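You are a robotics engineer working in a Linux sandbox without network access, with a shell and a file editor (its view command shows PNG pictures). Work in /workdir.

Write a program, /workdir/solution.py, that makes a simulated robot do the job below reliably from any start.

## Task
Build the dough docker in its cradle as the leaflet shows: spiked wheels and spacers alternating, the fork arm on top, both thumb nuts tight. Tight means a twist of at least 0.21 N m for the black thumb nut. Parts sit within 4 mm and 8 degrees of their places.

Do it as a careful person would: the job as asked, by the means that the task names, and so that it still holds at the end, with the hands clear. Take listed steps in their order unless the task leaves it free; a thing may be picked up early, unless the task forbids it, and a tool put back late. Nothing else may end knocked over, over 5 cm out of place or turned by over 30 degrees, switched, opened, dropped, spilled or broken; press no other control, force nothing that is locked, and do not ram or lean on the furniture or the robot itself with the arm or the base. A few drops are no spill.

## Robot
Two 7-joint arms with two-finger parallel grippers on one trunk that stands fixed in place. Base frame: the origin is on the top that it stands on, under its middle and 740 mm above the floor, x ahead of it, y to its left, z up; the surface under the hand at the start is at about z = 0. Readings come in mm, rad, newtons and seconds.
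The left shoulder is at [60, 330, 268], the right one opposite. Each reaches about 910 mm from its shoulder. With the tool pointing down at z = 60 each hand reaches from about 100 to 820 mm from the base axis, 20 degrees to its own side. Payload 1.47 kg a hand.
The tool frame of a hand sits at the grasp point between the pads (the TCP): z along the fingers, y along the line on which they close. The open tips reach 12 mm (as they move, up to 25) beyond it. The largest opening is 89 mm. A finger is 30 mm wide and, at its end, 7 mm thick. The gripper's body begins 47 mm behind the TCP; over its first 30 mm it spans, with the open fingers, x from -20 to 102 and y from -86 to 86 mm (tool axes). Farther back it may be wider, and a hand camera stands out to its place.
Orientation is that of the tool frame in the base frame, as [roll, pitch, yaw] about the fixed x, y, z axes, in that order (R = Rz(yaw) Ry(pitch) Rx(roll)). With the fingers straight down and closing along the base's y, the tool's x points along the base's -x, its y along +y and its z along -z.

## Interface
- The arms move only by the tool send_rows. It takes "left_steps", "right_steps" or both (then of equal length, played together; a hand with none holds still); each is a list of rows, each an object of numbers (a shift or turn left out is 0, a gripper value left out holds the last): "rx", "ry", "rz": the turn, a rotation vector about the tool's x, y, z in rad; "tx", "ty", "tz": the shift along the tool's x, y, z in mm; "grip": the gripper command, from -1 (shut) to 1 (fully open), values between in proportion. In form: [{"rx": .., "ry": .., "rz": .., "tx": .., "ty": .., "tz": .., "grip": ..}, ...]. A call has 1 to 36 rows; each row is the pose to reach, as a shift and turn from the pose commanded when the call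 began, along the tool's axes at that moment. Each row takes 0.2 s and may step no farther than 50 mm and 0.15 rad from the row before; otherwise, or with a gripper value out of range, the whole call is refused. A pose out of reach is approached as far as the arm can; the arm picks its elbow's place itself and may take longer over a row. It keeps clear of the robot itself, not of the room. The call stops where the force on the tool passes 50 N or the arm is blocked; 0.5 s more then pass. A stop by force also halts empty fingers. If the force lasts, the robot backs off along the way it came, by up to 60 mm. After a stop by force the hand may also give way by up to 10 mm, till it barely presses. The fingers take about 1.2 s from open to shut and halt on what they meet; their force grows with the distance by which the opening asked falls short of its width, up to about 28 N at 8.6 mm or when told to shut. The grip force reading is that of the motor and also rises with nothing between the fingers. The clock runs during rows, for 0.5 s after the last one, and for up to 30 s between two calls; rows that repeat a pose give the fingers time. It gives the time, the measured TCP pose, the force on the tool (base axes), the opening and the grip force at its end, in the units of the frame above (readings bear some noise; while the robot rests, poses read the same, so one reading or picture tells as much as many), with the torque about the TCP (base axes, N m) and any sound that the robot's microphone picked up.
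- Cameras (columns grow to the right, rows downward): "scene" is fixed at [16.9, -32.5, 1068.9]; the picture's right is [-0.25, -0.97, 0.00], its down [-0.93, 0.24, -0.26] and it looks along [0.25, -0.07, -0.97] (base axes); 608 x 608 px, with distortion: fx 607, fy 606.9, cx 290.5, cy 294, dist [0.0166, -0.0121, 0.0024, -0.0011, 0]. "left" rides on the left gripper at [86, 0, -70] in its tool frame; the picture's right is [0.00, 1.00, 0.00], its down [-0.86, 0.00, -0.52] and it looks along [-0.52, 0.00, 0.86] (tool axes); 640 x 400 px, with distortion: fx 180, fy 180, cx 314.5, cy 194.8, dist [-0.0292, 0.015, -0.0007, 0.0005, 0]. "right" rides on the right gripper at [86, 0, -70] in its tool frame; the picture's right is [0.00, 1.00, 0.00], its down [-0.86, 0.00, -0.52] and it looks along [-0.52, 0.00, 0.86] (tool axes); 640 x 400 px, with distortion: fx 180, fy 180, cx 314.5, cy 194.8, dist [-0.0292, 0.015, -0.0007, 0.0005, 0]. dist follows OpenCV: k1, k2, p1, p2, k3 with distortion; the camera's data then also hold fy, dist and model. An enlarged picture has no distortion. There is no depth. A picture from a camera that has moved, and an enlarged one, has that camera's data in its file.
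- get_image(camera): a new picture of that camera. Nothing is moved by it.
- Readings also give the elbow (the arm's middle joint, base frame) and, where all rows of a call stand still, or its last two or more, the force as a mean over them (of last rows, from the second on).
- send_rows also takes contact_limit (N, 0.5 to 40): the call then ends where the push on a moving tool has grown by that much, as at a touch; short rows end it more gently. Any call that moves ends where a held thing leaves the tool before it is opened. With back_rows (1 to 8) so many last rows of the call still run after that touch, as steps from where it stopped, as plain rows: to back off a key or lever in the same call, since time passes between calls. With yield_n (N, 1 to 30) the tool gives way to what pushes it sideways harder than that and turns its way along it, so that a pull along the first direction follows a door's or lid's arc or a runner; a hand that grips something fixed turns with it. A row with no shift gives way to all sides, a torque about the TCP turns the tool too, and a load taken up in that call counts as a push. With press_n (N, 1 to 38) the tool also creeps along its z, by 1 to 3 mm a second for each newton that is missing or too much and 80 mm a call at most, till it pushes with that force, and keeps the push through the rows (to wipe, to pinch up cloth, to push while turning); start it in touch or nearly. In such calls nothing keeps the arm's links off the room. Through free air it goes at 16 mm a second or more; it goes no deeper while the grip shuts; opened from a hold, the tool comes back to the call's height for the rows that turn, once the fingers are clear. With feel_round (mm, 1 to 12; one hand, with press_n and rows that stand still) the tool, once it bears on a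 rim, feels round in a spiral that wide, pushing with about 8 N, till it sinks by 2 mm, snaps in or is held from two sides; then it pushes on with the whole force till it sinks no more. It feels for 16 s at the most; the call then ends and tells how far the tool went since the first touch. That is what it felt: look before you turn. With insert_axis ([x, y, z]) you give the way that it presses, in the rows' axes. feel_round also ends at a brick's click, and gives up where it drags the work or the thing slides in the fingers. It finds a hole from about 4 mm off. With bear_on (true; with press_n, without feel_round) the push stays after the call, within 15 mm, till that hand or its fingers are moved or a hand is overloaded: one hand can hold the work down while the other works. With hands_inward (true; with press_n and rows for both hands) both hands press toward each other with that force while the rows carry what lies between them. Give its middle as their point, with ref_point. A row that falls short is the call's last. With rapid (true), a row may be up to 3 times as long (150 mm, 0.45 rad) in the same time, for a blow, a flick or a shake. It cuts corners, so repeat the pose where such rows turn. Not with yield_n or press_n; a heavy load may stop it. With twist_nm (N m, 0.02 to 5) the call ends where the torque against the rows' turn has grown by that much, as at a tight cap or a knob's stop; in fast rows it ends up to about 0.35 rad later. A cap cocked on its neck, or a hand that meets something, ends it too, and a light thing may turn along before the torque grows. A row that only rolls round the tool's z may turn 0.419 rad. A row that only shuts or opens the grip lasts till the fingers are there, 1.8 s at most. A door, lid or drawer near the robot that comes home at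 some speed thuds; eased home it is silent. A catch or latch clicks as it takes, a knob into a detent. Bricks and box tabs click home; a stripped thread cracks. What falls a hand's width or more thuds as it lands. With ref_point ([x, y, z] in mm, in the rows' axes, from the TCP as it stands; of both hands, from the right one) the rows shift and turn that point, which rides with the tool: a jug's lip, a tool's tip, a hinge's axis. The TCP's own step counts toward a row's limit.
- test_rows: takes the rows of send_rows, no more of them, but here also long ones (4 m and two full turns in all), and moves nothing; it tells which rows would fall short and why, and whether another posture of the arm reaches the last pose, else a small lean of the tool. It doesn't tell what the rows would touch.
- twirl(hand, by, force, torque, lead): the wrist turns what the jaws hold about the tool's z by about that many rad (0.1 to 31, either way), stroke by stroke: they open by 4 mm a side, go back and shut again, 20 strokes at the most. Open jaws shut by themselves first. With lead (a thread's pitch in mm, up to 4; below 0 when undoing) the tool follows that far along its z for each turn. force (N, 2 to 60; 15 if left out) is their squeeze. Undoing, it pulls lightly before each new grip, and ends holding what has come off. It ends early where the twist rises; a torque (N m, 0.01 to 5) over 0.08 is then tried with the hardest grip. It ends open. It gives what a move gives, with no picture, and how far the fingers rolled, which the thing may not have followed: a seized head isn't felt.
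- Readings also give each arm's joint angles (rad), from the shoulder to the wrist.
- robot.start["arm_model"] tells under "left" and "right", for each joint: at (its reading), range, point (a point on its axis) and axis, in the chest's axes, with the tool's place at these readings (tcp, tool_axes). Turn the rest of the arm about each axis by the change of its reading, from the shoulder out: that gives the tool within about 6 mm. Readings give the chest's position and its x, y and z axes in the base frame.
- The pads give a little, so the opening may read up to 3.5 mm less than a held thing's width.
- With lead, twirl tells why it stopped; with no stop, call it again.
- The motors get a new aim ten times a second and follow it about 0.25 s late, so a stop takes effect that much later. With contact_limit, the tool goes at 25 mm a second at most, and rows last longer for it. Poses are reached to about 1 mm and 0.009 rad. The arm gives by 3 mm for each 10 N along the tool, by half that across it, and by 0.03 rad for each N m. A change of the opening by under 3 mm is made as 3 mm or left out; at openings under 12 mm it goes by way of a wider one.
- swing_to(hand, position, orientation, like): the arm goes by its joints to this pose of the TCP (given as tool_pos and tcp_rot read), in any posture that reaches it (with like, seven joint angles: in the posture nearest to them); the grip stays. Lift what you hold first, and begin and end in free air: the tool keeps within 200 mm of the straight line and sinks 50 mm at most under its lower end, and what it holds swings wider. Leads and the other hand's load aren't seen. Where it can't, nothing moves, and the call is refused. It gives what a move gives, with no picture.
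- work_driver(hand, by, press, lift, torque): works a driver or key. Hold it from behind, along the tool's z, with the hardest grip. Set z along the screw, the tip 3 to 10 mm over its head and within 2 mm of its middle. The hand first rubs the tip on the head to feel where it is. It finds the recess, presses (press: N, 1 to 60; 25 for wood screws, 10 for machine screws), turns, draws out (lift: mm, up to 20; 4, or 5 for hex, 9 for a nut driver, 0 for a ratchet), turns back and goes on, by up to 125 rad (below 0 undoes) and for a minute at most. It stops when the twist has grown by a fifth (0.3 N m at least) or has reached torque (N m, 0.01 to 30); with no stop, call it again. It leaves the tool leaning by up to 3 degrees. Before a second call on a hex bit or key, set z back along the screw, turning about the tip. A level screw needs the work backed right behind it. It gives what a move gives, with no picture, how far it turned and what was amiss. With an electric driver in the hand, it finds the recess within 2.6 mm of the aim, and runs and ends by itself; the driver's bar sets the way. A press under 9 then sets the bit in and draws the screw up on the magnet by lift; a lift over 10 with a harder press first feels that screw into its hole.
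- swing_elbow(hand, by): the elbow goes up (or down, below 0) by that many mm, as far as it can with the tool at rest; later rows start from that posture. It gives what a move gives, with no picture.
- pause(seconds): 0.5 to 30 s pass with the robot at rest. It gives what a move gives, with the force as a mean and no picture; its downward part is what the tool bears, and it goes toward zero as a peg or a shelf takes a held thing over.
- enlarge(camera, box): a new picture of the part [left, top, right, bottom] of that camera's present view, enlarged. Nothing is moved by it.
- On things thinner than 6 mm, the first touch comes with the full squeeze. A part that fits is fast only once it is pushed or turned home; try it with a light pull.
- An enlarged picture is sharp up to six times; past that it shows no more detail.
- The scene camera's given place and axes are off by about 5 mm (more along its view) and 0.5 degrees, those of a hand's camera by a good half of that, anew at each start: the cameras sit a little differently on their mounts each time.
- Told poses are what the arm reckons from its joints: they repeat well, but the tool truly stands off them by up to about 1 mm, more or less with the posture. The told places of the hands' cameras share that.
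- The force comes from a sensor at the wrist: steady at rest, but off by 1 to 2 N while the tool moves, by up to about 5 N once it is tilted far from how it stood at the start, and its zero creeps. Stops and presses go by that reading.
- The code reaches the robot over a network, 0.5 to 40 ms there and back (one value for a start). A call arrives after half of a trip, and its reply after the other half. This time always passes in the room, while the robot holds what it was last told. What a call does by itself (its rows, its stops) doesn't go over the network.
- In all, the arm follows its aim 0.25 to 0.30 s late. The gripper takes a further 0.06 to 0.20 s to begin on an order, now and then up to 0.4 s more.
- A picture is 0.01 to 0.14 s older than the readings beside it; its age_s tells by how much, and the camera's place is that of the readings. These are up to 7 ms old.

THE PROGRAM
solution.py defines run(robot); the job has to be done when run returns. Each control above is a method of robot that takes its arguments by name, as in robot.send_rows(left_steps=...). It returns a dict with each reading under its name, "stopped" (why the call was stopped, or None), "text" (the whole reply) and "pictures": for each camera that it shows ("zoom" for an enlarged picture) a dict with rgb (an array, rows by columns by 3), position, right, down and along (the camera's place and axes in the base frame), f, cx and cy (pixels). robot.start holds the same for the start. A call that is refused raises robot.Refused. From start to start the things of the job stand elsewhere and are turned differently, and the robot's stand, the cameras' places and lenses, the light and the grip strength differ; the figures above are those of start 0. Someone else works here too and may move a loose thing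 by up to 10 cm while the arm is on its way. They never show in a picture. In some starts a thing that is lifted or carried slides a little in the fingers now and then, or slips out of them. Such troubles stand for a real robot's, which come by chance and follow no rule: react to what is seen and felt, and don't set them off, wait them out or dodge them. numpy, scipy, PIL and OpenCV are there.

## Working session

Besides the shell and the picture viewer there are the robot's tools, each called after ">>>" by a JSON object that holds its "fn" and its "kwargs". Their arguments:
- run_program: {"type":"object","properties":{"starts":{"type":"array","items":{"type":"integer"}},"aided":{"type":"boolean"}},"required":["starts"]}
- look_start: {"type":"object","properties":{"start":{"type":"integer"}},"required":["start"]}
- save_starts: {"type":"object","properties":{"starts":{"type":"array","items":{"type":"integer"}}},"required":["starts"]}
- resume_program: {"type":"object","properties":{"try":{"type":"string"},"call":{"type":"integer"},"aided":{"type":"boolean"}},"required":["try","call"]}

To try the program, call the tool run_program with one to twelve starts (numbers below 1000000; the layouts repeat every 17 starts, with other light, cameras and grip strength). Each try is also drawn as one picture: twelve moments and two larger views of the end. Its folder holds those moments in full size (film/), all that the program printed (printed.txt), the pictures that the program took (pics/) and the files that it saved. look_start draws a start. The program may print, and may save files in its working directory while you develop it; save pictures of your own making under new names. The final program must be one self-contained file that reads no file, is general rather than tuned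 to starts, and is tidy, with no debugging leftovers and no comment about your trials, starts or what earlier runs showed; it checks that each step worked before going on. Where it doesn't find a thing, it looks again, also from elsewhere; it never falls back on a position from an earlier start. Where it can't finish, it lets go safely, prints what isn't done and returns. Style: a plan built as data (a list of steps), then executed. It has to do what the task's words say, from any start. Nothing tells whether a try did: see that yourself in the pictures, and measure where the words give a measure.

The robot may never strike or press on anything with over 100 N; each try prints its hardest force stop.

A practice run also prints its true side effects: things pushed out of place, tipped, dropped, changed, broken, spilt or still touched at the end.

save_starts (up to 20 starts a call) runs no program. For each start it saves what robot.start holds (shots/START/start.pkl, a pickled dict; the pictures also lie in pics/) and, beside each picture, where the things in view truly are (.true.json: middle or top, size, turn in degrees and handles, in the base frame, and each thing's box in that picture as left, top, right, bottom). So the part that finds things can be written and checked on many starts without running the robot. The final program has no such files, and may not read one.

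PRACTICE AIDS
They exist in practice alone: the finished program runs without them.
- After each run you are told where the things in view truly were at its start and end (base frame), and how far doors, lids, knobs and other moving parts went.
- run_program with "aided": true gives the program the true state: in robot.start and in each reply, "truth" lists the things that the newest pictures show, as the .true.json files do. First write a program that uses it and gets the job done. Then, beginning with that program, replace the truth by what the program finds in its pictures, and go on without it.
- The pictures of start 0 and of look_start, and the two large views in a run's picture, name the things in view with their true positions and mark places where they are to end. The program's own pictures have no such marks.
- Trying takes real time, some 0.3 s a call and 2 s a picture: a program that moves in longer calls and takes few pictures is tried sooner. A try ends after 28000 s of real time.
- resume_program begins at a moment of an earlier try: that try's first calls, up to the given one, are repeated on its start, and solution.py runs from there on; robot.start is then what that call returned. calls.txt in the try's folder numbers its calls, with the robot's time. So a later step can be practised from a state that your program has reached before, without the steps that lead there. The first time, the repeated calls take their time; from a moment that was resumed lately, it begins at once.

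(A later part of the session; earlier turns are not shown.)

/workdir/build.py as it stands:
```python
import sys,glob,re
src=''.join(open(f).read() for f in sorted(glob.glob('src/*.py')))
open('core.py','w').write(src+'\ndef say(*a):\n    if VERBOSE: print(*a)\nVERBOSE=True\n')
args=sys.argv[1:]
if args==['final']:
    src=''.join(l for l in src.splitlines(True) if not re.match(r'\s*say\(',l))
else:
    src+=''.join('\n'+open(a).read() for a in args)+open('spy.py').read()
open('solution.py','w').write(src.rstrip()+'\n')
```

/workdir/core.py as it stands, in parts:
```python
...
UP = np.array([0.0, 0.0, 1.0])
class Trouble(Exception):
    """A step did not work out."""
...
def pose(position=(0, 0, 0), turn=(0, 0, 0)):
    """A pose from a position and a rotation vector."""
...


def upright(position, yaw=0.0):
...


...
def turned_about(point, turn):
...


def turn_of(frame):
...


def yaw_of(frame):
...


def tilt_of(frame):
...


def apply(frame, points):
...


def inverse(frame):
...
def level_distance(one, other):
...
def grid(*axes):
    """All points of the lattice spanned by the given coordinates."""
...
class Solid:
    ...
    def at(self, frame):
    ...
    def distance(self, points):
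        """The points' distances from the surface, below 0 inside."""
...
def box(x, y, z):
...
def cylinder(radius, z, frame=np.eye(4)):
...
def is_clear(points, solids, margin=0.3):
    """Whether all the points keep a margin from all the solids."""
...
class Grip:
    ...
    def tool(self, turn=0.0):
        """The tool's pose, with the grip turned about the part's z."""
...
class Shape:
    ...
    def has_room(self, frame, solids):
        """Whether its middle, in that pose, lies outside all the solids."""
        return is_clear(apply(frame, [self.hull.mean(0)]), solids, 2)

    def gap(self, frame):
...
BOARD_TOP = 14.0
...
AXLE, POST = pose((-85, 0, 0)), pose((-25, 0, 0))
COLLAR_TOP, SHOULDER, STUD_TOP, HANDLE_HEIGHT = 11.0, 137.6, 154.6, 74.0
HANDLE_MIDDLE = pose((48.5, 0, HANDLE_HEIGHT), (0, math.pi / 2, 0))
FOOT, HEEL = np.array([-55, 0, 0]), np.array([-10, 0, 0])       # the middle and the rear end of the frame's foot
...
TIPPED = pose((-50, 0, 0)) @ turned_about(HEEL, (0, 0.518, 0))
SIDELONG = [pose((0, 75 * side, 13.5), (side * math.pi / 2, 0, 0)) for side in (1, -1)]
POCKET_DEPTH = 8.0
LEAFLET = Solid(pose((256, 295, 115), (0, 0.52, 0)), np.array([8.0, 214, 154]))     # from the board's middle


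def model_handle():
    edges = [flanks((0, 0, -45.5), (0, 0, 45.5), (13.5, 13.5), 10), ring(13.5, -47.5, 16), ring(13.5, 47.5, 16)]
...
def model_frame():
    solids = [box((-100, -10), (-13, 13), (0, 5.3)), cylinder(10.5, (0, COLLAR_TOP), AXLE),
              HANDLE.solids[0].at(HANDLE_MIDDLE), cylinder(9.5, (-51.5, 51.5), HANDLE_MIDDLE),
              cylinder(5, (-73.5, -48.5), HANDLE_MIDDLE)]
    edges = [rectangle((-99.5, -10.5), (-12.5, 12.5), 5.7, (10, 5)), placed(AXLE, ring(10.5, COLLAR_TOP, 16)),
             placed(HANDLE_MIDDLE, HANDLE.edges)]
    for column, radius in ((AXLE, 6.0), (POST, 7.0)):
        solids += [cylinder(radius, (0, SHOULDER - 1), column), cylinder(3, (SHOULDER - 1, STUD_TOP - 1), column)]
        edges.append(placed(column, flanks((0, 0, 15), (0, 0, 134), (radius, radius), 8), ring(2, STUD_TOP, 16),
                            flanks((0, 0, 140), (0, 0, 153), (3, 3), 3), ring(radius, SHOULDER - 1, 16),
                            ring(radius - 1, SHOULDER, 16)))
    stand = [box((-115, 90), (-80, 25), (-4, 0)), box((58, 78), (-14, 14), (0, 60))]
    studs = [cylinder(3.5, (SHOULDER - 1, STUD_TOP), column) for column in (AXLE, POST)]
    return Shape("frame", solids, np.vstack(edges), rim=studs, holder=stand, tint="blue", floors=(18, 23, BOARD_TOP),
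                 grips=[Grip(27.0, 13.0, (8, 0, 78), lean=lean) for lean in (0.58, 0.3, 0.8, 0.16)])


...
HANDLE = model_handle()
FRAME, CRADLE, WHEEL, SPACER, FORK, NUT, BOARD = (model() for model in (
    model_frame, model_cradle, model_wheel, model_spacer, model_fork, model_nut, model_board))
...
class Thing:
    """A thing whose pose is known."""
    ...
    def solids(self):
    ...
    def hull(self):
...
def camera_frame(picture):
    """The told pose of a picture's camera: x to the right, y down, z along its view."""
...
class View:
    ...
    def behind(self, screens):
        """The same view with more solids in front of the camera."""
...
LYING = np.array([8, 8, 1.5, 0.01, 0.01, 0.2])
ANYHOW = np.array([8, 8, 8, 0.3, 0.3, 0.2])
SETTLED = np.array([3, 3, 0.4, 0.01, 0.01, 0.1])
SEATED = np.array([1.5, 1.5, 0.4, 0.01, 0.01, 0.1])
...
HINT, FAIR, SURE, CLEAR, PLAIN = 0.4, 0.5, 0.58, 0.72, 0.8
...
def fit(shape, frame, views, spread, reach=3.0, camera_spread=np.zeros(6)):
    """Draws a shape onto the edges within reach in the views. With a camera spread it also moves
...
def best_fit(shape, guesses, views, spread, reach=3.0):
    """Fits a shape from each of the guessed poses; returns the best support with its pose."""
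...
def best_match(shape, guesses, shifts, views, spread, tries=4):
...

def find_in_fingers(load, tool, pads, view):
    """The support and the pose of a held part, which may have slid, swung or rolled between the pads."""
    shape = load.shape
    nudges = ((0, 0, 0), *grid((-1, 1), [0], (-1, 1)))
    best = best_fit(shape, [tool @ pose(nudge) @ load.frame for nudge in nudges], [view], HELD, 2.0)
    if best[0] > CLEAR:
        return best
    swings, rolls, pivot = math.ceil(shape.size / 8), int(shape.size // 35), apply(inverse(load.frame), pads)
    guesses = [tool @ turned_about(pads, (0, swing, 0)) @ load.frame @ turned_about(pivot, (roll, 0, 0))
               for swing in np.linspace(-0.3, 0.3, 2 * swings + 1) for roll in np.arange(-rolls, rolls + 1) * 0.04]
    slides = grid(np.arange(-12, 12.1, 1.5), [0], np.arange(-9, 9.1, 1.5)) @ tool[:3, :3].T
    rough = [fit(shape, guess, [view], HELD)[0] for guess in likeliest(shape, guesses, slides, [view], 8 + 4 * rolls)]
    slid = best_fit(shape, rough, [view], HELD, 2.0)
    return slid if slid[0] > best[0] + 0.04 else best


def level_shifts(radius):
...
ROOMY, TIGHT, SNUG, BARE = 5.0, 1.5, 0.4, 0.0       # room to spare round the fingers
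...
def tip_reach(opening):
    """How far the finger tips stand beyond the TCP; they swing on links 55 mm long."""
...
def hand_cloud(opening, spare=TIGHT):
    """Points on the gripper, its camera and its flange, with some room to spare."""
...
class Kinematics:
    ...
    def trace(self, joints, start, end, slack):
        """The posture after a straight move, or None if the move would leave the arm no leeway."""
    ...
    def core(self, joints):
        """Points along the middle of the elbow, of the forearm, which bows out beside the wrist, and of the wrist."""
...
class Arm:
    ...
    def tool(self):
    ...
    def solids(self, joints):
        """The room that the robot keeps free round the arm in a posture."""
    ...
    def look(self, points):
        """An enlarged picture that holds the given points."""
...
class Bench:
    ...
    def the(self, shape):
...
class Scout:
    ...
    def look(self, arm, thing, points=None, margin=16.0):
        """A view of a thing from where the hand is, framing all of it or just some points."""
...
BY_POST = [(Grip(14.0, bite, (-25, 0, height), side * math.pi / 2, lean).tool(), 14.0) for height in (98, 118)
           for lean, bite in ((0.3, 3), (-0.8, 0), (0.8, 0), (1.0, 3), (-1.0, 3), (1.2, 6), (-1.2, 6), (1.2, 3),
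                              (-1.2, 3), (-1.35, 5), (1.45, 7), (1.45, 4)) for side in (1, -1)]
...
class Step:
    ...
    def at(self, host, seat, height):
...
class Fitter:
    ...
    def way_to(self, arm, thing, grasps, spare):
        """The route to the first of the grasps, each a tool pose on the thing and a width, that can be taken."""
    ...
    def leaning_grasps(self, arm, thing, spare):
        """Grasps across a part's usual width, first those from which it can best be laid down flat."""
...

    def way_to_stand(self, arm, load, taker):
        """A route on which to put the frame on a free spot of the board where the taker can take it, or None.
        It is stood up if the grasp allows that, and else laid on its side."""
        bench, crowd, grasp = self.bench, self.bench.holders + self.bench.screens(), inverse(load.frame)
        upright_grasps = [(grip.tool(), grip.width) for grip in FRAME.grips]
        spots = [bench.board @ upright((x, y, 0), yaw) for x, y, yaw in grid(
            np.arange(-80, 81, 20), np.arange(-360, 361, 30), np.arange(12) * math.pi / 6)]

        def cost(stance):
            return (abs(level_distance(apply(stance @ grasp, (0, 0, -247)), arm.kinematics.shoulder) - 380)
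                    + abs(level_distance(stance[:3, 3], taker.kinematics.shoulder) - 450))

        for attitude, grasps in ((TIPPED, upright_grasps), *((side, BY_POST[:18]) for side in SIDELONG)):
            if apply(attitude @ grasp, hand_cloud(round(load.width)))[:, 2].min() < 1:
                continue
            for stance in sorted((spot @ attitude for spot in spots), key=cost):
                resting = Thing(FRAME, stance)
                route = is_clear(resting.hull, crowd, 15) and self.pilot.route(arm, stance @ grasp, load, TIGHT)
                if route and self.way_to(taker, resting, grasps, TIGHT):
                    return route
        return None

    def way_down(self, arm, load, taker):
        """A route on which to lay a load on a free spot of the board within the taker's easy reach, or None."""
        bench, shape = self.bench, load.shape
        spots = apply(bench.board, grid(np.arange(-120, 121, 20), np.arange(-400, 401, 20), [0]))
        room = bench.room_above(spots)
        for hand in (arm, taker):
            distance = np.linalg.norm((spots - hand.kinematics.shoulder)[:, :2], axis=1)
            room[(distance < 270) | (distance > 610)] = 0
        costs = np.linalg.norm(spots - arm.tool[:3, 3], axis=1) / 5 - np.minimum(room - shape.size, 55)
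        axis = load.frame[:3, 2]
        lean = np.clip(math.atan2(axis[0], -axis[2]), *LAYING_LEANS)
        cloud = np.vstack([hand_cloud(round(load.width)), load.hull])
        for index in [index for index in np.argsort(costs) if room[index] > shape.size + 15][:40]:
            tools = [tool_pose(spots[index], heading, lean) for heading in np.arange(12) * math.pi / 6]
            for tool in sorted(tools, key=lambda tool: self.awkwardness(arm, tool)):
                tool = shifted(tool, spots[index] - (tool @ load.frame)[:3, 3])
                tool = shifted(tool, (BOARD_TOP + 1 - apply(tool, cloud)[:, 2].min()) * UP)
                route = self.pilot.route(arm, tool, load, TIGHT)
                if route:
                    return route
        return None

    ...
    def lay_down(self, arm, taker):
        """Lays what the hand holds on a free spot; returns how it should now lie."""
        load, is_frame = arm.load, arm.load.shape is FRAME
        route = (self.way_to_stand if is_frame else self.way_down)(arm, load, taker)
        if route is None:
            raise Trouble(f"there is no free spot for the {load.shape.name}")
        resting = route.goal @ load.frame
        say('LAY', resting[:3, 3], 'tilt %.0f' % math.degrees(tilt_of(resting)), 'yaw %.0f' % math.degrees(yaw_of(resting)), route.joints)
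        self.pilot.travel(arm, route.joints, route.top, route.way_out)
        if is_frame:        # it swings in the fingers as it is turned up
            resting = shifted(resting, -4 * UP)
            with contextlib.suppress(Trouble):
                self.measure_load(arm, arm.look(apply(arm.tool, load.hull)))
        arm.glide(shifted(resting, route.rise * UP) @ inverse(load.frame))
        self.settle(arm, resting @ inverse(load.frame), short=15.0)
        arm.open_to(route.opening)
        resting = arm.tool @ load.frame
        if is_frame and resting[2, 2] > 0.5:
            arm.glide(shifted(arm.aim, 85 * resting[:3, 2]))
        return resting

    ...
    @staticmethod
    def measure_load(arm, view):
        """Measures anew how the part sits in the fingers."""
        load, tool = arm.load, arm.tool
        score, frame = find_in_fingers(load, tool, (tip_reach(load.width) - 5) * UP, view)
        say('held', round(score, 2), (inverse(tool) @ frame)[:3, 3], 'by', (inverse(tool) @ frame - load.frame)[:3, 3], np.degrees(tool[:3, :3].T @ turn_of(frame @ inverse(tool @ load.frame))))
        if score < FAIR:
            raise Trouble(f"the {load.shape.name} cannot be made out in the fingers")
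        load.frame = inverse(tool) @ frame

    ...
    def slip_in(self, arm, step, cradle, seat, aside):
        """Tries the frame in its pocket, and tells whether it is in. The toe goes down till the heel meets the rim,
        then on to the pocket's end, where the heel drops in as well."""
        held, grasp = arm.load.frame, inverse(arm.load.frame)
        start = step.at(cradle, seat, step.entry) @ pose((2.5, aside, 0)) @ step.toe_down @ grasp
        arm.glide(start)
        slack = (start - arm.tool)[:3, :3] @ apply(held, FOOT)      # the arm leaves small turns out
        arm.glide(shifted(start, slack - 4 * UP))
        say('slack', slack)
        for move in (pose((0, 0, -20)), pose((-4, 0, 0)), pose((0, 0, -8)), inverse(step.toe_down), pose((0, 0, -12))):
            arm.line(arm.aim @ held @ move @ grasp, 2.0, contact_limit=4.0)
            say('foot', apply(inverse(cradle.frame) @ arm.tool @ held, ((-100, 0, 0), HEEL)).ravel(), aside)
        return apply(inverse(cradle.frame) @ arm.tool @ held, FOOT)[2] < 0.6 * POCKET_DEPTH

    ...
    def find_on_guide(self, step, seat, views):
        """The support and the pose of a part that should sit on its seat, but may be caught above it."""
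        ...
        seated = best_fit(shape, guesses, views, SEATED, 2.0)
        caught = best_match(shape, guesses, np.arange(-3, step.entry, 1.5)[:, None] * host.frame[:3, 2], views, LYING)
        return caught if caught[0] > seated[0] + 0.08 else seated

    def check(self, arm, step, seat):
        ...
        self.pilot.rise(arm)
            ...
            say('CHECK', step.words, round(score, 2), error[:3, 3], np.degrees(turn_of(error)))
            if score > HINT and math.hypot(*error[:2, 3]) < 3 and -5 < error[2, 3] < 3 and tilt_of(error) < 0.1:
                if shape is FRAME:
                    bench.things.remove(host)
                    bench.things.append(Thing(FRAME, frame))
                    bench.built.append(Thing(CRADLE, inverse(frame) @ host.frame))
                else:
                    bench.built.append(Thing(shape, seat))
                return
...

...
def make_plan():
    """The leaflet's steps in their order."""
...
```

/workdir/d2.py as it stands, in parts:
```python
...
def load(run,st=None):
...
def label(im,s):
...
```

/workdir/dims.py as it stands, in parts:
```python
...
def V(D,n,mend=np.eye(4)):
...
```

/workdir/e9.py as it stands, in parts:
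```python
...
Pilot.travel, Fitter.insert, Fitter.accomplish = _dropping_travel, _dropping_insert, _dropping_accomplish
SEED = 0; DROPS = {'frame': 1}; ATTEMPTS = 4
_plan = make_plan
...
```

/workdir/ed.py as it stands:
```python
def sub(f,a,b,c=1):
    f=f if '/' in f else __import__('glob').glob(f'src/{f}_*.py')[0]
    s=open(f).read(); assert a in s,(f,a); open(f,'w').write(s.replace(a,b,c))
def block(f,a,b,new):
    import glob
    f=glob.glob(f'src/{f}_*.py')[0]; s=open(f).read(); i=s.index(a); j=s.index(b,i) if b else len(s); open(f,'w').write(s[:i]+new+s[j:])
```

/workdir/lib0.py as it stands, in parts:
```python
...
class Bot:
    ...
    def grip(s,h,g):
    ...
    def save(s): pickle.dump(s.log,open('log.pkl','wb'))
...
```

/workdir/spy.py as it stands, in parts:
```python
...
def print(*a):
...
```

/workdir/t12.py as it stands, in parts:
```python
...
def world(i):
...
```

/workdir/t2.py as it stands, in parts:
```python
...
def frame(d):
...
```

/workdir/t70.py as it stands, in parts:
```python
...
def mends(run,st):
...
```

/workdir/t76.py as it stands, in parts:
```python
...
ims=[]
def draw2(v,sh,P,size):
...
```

```bash
cd /workdir && python3 build.py >/dev/null; grep -E "follow cradle|LEVEL" runs/046_start14/trace.txt | cut -c1-150; awk '/^held/{f=1} f' runs/046_start14/trace.txt | cut -c1-130 | head -8; cat > t83.py <<'E'
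from t70 import *
import t76x
D=load(46,14); M=mends(46,14); v=V(D,170,M['right'])
sc,C=best_match(CRADLE,[upright((372.3,-120.3,23),math.radians(116+d)) for d in (-1,0,1)],level_shifts(6),[v],SETTLED); print('cradle',sc,C[:3,3],math.degrees(yaw_of(C)))
v=v.behind(Thing(CRADLE,C).solids); S=C@pose(-FOOT); ims=[]
for name,g,sp in (('seated',S,SEATED),('any',S,ANYHOW),('heel',S@turned_about((-100,0,0),(0,-.09,0)),ANYHOW),('toe',S@turned_about(HEEL,(0,.09,0)),ANYHOW),('up',S@pose((0,0,8)),ANYHOW)):
    sc,f=best_fit(FRAME,[g],[v],sp,3.0); E=inverse(C)@f
    print(name,round(sc,2),apply(E,[(-100,0,0),HEEL]).ravel(),np.degrees(turn_of(E))); ims.append(label(t76x.draw2(v,FRAME,f,(700,520)),name))
Image.fromarray(np.hstack([ims[0],ims[2]])).save('t76.png')
E
sed -n '1p;4,10p' t76.py > t76x.py; OMP_NUM_THREADS=1 python3 t83.py
```

```text
LEVEL 0.4102887822484824 [ 0.    0.53  0.67  1.24  0.34  1.14  0.05  1.77  0.41 -0.5  -0.62 -0.56  0.78  1.5   0.35  0.25  0.65  0.76]
follow cradle 0.9 [ 372.03 -121.08   22.67] by [ 0.64 -1.09  0.08] [-0.06  0.09  0.07]
follow cradle 0.87 [ 371.48 -120.89   22.75] by [-0.55  0.18  0.08] [ 0.09 -0.28 -0.1 ]
follow cradle 0.89 [ 371.74 -121.05   22.63] by [ 0.26 -0.16 -0.12] [0.06 0.07 0.05]
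held 0.85 [-36.66   0.28  80.62] by [-1.14 -0.01 -0.89] [0.28 0.06 0.3 ]
#158 440s send_ r {'contact_limit': 7.0} [342.6, -59.8, 133.3] F [-0.7, 1.3, -4.9] M [-0.15, -0.07, 0.01] w 26.8 28.0
#159 enlarge right 
follow cradle 0.89 [ 371.74 -121.05   22.63] by [ 0.26 -0.16 -0.12] [0.06 0.07 0.05]
held 0.84 [-36.27   0.72  80.94] by [0.39 0.44 0.31] [-0.12  0.06  0.02]
#160 441s send_ r {'contact_limit': 7.0} [342.6, -60.0, 131.7] F [-0.4, 0.8, -4.7] M [-0.09, -0.04, 0.01] w 26.8 27.5
#161 442s send_ r {'contact_limit': 7.0} [343.0, -60.2, 126.9] F [-0.5, 1.0, -4.5] M [-0.09, -0.05, 0.01] w 26.8 28.0
slack [-0.49  0.3  -0.35]
cradle 0.7178025690678451 [ 371.81 -120.4    22.95] 116.30031126845269
seated 0.61 [-43.54  -0.24   0.61  46.46   0.22   0.05] [-0.09  0.36  0.29]
any 0.56 [-45.1    0.03   5.53  44.9    0.38   4.66] [0.04 0.55 0.22]
heel 0.36 [-45.7    0.19   4.89  43.99   0.46  12.34] [ 0.77 -4.75  0.2 ]
toe 0.43 [-46.54   0.06  15.49  42.87   0.34   5.18] [-0.14  6.58  0.19]
up 0.56 [-46.44  -0.02   8.54  43.53   0.38   6.45] [0.06 1.33 0.25]
```

View /workdir/t76.png

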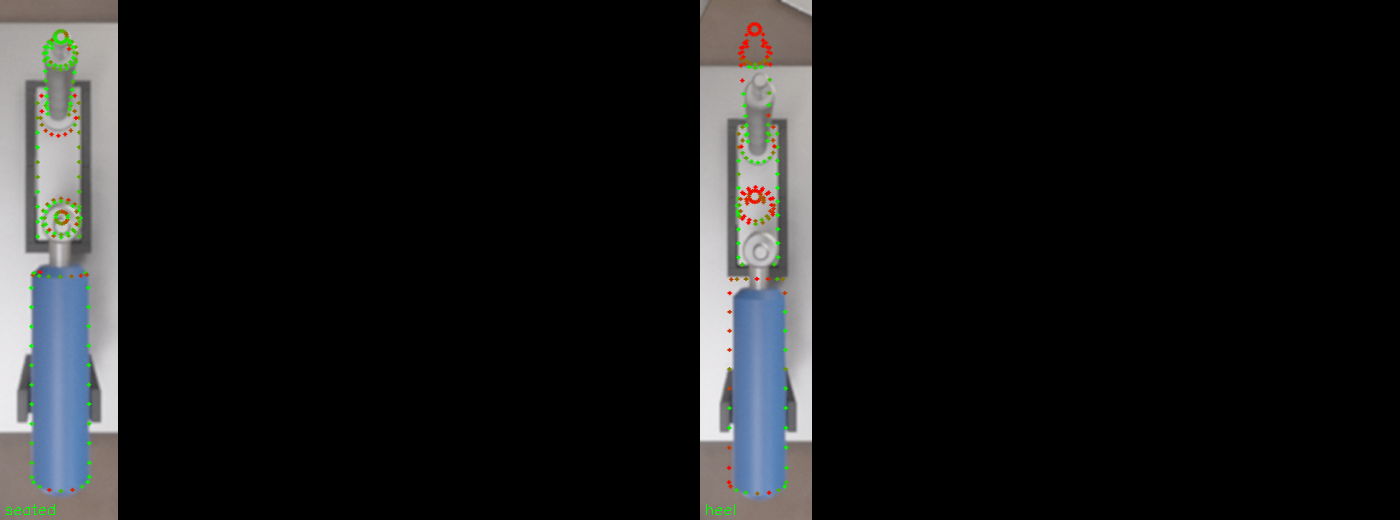

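```bash
cd /workdir && cat > t83.py <<'E'
from t70 import *
import t76x
D=load(46,14); M=mends(46,14); v=V(D,170,M['right'])
sc,C=best_match(CRADLE,[upright((372.3,-120.3,23),math.radians(116+d)) for d in (-1,0,1)],level_shifts(6),[v],SETTLED); print('cradle',sc,C[:3,3],math.degrees(yaw_of(C)))
v=v.behind(Thing(CRADLE,C).solids); S=C@pose(-FOOT); R=[]
for z,t,x in grid((0,4,8),(-.04,-.02,0,.02,.04),(-2,0,2)):
    sc,f=best_fit(FRAME,[S@pose((x,0,z),(0,t,0))],[v],ANYHOW,2.0); R.append((sc,f))
for sc,f in sorted(R,key=lambda r:-r[0])[:6]:
    E=inverse(C)@f; print(round(sc,2),apply(E,[(-100,0,0),HEEL,(65,0,74),(0,0,77.3)]).ravel(),np.degrees(turn_of(E)))
f=max(R,key=lambda r:r[0])[1]
a=t76x.draw2(v,FRAME,f,(400,1300)); im=(255*(D['pics'][159]['rgb']/255.)**.7).astype(np.uint8); im=cv2.resize(im,None,fx=1300/im.shape[0],fy=1300/im.shape[0])
Image.fromarray(np.hstack([a,im[:1300,max(im.shape[1]//2-450,0):im.shape[1]//2+450]])).save('t76.png')
E
OMP_NUM_THREADS=1 python3 t83.py; grep -h "^foot" runs/041_start146/trace.txt runs/044_start163/trace.txt | awk 'NR%5==0'
```

```text
cradle 0.7178025690678451 [ 371.81 -120.4    22.95] 116.30031126845269
0.75 [-46.77  -0.11   9.39  43.13   0.3    5.15 121.54   0.72  75.53  56.77   0.43  81.89] [-0.06  2.7   0.26]
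0.75 [-46.72  -0.13   9.03  43.18   0.29   4.84 121.54   0.74  75.26  56.77   0.44  81.59] [-0.07  2.67  0.27]
0.75 [-46.57  -0.14   9.15  43.34   0.28   5.05 121.64   0.73  75.55  56.86   0.43  81.81] [-0.07  2.62  0.27]
0.75 [-46.66  -0.13   8.96  43.24   0.28   4.81 121.57   0.72  75.27  56.79   0.43  81.57] [-0.07  2.64  0.26]
0.75 [-46.59  -0.14   8.97  43.32   0.29   4.86 121.61   0.74  75.37  56.83   0.44  81.63] [-0.06  2.61  0.28]
0.75 [-46.72  -0.15   9.46  43.18   0.27   5.25 121.56   0.73  75.65  56.79   0.43  81.99] [-0.07  2.69  0.27]
foot [-45.45   0.13   6.14  44.55   0.24   6.39] 0
foot [-45.59   0.43  -0.18  44.41   0.47  -0.19] 0.8
foot [-46.87   0.49   6.02  43.13   0.4    5.08] 0
foot [-45.82   0.41   1.47  44.17   0.48   1.14] 0.8
```

View /workdir/t76.png

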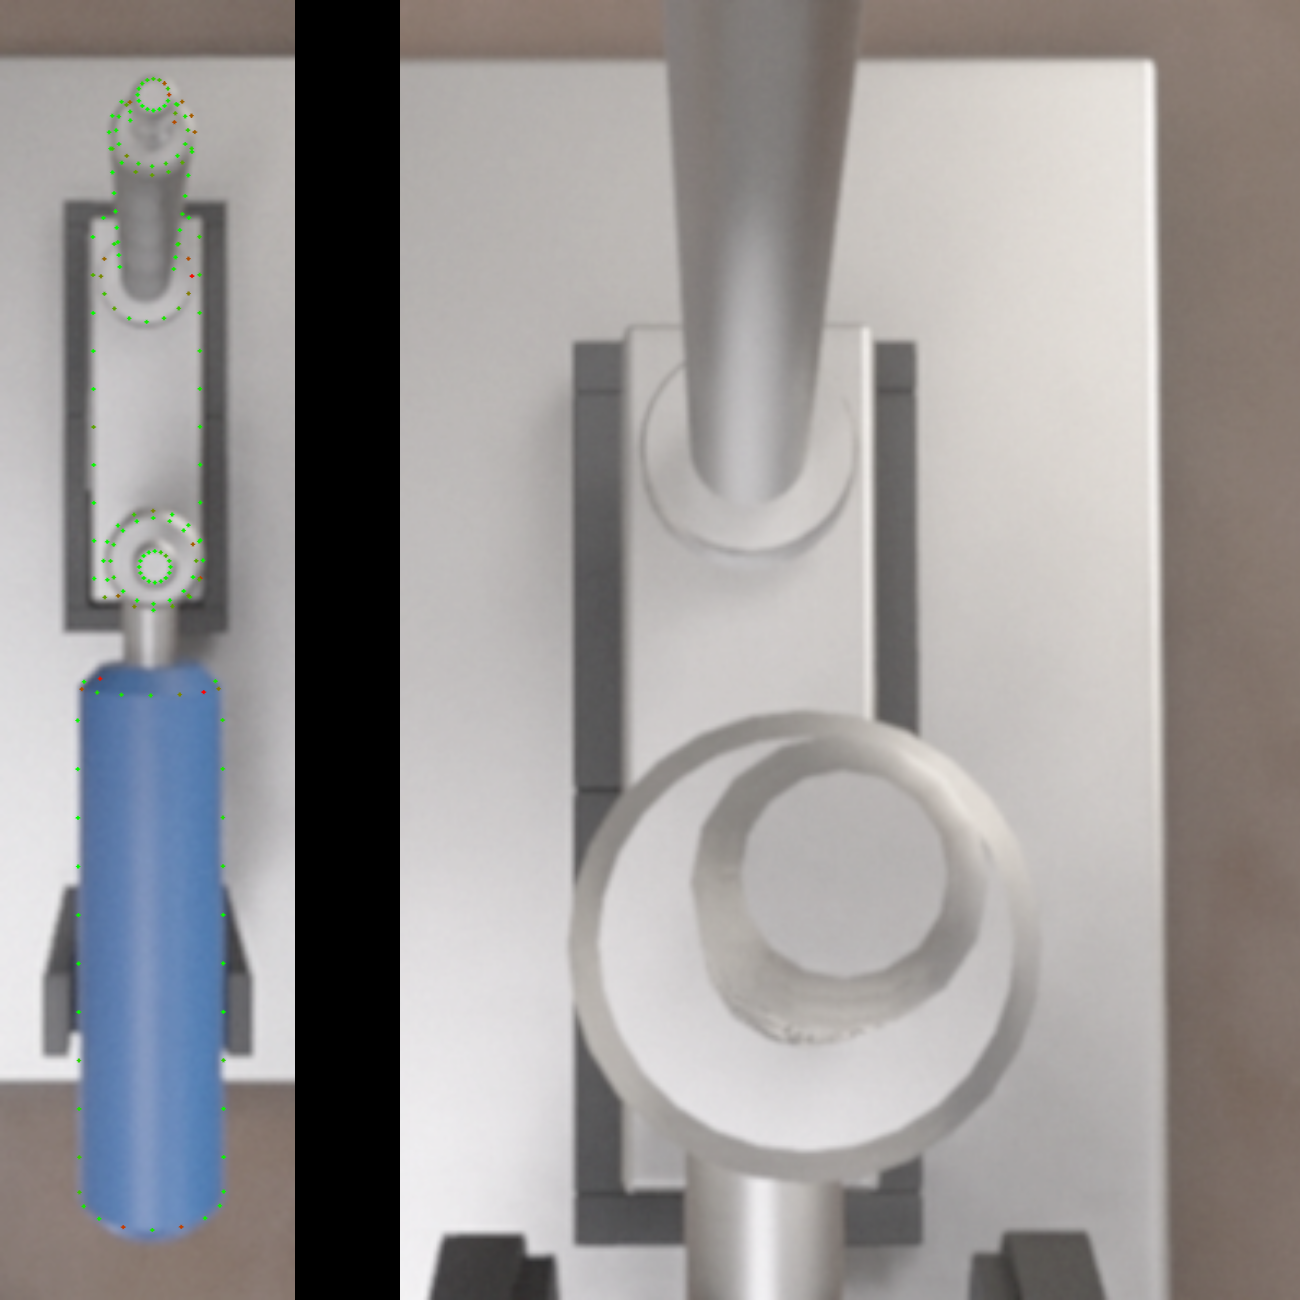

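```bash
cd /workdir && cat > e_tmp.py <<'E'
from ed import *
sub('i','FOOT)[2] < 0.6 * POCKET_DEPTH','FOOT)[2] < 0.4 * POCKET_DEPTH')
sub('i','''        caught = best_match(shape, guesses, np.arange(-3, step.entry, 1.5)[:, None] * host.frame[:3, 2], views, LYING)
''','''        if shape is FRAME:
            caught = best_fit(shape, [guesses[0] @ perch for perch in ON_THE_RIM], views, ANYHOW)
        else:
            rises = np.arange(-3, step.entry, 1.5)[:, None] * host.frame[:3, 2]
            caught = best_match(shape, guesses, rises, views, LYING)
''')
sub('i','''            if score > HINT and math.hypot(*error[:2, 3]) < 3 and -5 < error[2, 3] < 3 and tilt_of(error) < 0.1:
''','''            aside, askew = math.hypot(*error[:2, 3]), tilt_of(error) * shape.size
            if score > HINT and aside < 3 and askew < 4 and -5 < error[2, 3] < 3:
''')
sub('c','''POCKET_DEPTH = 8.0
''','''POCKET_DEPTH = 8.0
# How the frame may be caught above its seat: with its toe, its heel or both on the pocket's rim.
ON_THE_RIM = [turned_about((65, 0, 0), (0, 0.047, 0)), turned_about((-100, 0, 0), (0, -0.089, 0)),
              pose((0, 0, POCKET_DEPTH))]
''')
sub('c','''        """Whether its middle, in that pose, lies outside all the solids."""
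        return is_clear(apply(frame, [self.hull.mean(0)]), solids, 2)
''','''        """Whether the middle of its main body, in that pose, lies outside all the solids."""
        return is_clear(apply(frame, [self.solids[0].frame[:3, 3]]), solids, 2)
''')
sub('c','''    solids = [box((-100, -10), (-13, 13), (0, 5.3)), cylinder(10.5, (0, COLLAR_TOP), AXLE),
              HANDLE.solids[0].at(HANDLE_MIDDLE), cylinder(9.5, (-51.5, 51.5), HANDLE_MIDDLE),
              cylinder(5, (-73.5, -48.5), HANDLE_MIDDLE)]
''','''    solids = [HANDLE.solids[0].at(HANDLE_MIDDLE), cylinder(9.5, (-51.5, 51.5), HANDLE_MIDDLE),
              cylinder(5, (-73.5, -48.5), HANDLE_MIDDLE), box((-100, -10), (-13, 13), (0, 5.3)),
              cylinder(10.5, (0, COLLAR_TOP), AXLE)]
''')
sub('e','def find_in_fingers(load, tool, pads, view):','def find_in_fingers(load, tool, pads, view, most_swing):')
sub('e','''               for swing in np.linspace(-0.3, 0.3, 2 * swings + 1) for roll in np.arange(-rolls, rolls + 1) * 0.04]''','''               for swing in np.linspace(-most_swing, most_swing, 2 * swings + 1)
               for roll in np.arange(-rolls, rolls + 1) * 0.04]''')
sub('i','def measure_load(arm, view):','def measure_load(arm, view, most_swing=0.3, enough=FAIR):')
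sub('i','(tip_reach(load.width) - 5) * UP, view)','(tip_reach(load.width) - 5) * UP, view, most_swing)')
sub('i','''        if score < FAIR:
            raise Trouble(f"the {load.shape.name} cannot be made out''','''        if score < enough:
            raise Trouble(f"the {load.shape.name} cannot be made out''')
sub('i','self.measure_load(arm, arm.look(apply(arm.tool, load.hull)))','self.measure_load(arm, arm.look(apply(arm.tool, load.hull)), 0.65, HINT)')
block('i','    def way_to_stand(','    def way_down(','''    def way_to_stand(self, arm, load, taker):
        """A route on which to put the frame on a free spot, on or behind the board, where the taker can take it;
        or None. It is stood up if the grasp allows that, and else laid on its side."""
        bench, obstacles, grasp = self.bench, self.bench.obstacles(), inverse(load.frame)
        upright_grasps = [(grip.tool(), grip.width) for grip in FRAME.grips]
        spots = [bench.board @ upright((x, y, -BOARD_TOP * (x > 160)), yaw) for x, y, yaw in grid(
            (*range(-80, 81, 20), 240, 260, 280), np.arange(-360, 361, 30), np.arange(12) * math.pi / 6)]

        def cost(stance):
            return (abs(level_distance(apply(stance @ grasp, (0, 0, -247)), arm.kinematics.shoulder) - 380)
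                    + abs(level_distance(stance[:3, 3], taker.kinematics.shoulder) - 450))

        for attitude, grasps in ((TIPPED, upright_grasps), *((side, BY_POST[:18]) for side in SIDELONG)):
            if apply(attitude @ grasp, hand_cloud(round(load.width)))[:, 2].min() < 1:
                continue
            for stance in sorted((spot @ attitude for spot in spots), key=cost):
                resting = Thing(FRAME, stance)
                if is_clear(resting.hull + 9 * UP, obstacles, 8):
                    route = self.pilot.route(arm, stance @ grasp, load, TIGHT)
                    if route and self.way_to(taker, resting, grasps, TIGHT):
                        return route
        return None

''')
E
python3 e_tmp.py && python3 build.py >/dev/null && cat > t84.py <<'E'
# the frame's check, offline
from t70 import *
from t12 import world
import sys
num=lambda s:[float(x) for x in re.findall(r'-?\d+\.?\d*(?:e-?\d+)?',s)]
for a in sys.argv[1:]:
    run,st=map(int,a.split(':')); D=load(run,st); M=mends(run,st); bench,pilot,f=world(st%17); s=D['start']
    for l in open(f'runs/{run:03d}_start{st}/trace.txt'):
        if l.startswith('LEVEL'):
            for c in M:
                T=pose(s[c+'_tool_pos'],Rotation.from_euler('xyz',s[c+'_tcp_rot']).as_rotvec()); m=inverse(T)@camera_frame(s['pictures'][c])
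                M[c]=inverse(m)@pose((0,0,num(l)[0]))@m@M[c]
        if l[0]=='#' and 'enlarge' in l: n=int(l.split()[0][1:])
        if l.startswith('follow cradle'): p=num(l)[1:4]; nc=n
        if l.startswith('CHECK frame'): live=num(l); break
    C=bench.the(CRADLE); C.frame=upright(p,yaw_of(C.frame)); v=V(D,n,M[D['pics'][n]['cam']])
    C.frame=fit(CRADLE,C.frame,[v],np.array([.2,.2,.2,.01,.01,.05]))[0]
    step=make_plan()[0]; sc,fr=f.find_on_guide(step,step.seat,[v]); e=inverse(C.frame@step.seat)@fr
    print(a,live[0],'->',round(sc,2),e[:3,3],'askew %.1f'%(tilt_of(e)*FRAME.size),flush=True)
E
OMP_NUM_THREADS=1 python3 t84.py 46:14 46:5 46:8 45:13 44:153 44:154 44:155 44:156 44:157 44:159 44:160 44:161 44:162 44:163 44:164 41:137 41:138 41:151
```

```text
46:14 0.51 -> 0.75 [-1.54  0.17  4.44] askew 8.6
46:5 0.72 -> 0.72 [-0.72 -0.75  0.06] askew 0.8
46:8 0.81 -> 0.8 [0.16 0.65 0.06] askew 0.7
45:13 0.63 -> 0.64 [-1.01  0.8   0.06] askew 0.1
44:153 0.8 -> 0.8 [-1.02  0.11  0.08] askew 0.2
44:154 0.69 -> 0.69 [-1.5  -0.57  0.02] askew 1.2
44:155 0.82 -> 0.82 [-0.06 -0.42  0.04] askew 0.6
44:156 0.81 -> 0.81 [-0.95  0.55  0.05] askew 0.2
44:157 0.8 -> 0.8 [-0.47 -0.03 -0.01] askew 1.2
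44:159 0.65 -> 0.65 [-0.74  0.75  0.04] askew 0.6
44:160 0.76 -> 0.79 [-1.36  0.22  0.01] askew 0.5
44:161 0.77 -> 0.77 [-0.5  -0.89  0.07] askew 0.8
44:162 0.78 -> 0.79 [-1.22  0.04  0.05] askew 0.4
44:163 0.8 -> 0.8 [-0.79  0.25  0.04] askew 0.1
44:164 0.76 -> 0.76 [-0.09 -0.12  0.08] askew 1.1
41:137 0.76 -> 0.76 [-1.76 -0.75  0.09] askew 1.2
41:138 0.74 -> 0.74 [-0.15  0.45  0.07] askew 0.8
41:151 0.79 -> 0.79 [-1.44  0.39  0.09] askew 0.3
```

```bash
cd /workdir && cat > t85.py <<'E'
import sys,time
from t12 import *
core.VERBOSE=False
for i,p,yaw,tilt,mid in ((12,(222,-259,35.3),-143.3,94.6,(176,-196)),(9,(393,86,29),17.1,90.2,(416,13)),(4,(455,-191.6,26.8),-92.7,98.7,(530,-195)),(12,(232.8,-341,27),-148.3,90,(273,-407))):
    bench,pilot,f=world(i); bench.things.remove(bench.the(FRAME))
    Q=min((upright(p,math.radians(yaw))@pose(turn=(s*math.radians(tilt),0,0)) for s in (1,-1)),key=lambda Q:np.linalg.norm(apply(Q,(0,0,77))[:2]-mid))
    t=Thing(FRAME,Q); bench.things=[x for x in bench.things if x.shape is not SPACER or min(s.distance(x.position) for s in t.solids)>13]; print(i,'room',FRAME.has_room(Q,bench.solids()),apply(Q,[(-25,0,98),(22,0,74),(90,0,74)]).round().tolist()); bench.things.append(t)
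    for k in range(3):
        t0=time.time()
        for sp,arm in itertools.product((TIGHT,SNUG),bench.arms):
            r=f.way_to(arm,t,f.leaning_grasps(arm,t,sp),sp)
            if r: break
        print('   pick',arm.name,r and (r.load.width,inverse(r.load.frame)[:3,3].round(),r.goal[:3,2].round(2)),'%.0fs'%(time.time()-t0))
        if not r: break
        bench.things.remove(t); t0=time.time(); w=f.way_to_stand(arm,r.load,bench.arms[0]); P=w and w.goal@r.load.frame
        print('   lay',w and (P[:3,3].round(),round(math.degrees(tilt_of(P))),w.goal[:3,2].round(2)),'%.0fs'%(time.time()-t0))
        if not w or P[2,2]>.5: break
        t=Thing(FRAME,P); bench.things.append(t)
E
OMP_NUM_THREADS=1 python3 t85.py | cut -c1-200
```

```text
12 room True [[184.0, -166.0, 27.0], [160.0, -213.0, 29.0], [106.0, -254.0, 29.0]]
   pick left None 9s
9 room True [[398.0, -15.0, 29.0], [436.0, 22.0, 29.0], [501.0, 42.0, 29.0]]
   pick right (27.0, array([22., 18., 73.]), array([ 0.01, -0.02, -1.  ])) 0s
   lay (array([ 385., -117.,   27.]), 90, array([ 0.  , -0.03, -1.  ])) 1s
   pick right (14.0, array([-25.,  18., 115.]), array([ 0.  ,  0.7 , -0.72])) 0s
   lay (array([429., -76.,   9.]), 30, array([-0.06,  0.79, -0.61])) 1s
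4 room True [[553.0, -171.0, 12.0], [527.0, -217.0, 16.0], [524.0, -285.0, 16.0]]
   pick right (27.0, array([ 22., -18.,  73.]), array([-0.12,  0.01, -0.99])) 0s
   lay (array([ 610., -314.,   14.]), 90, array([-0.03, -0.01, -1.  ])) 6s
   pick right (14.0, array([-25., -18., 115.]), array([ 0.6 ,  0.35, -0.72])) 0s
   lay (array([ 545., -451.,   -5.]), 30, array([ 0.72,  0.34, -0.61])) 1s
12 room True [[306.0, -411.0, 27.0], [253.0, -416.0, 27.0], [195.0, -451.0, 27.0]]
   pick right (14.0, array([-25., -20., 126.]), array([-0.19,  0.31, -0.93])) 0s
   lay (array([334., -52.,   9.]), 30, array([-0.18,  0.93, -0.31])) 2s
```

```bash
cd /workdir && sed -i 's/^SEED = 0; DROPS/SEED = 1; DROPS/' e9.py && python3 build.py e9.py
```

```text
(no output)
```

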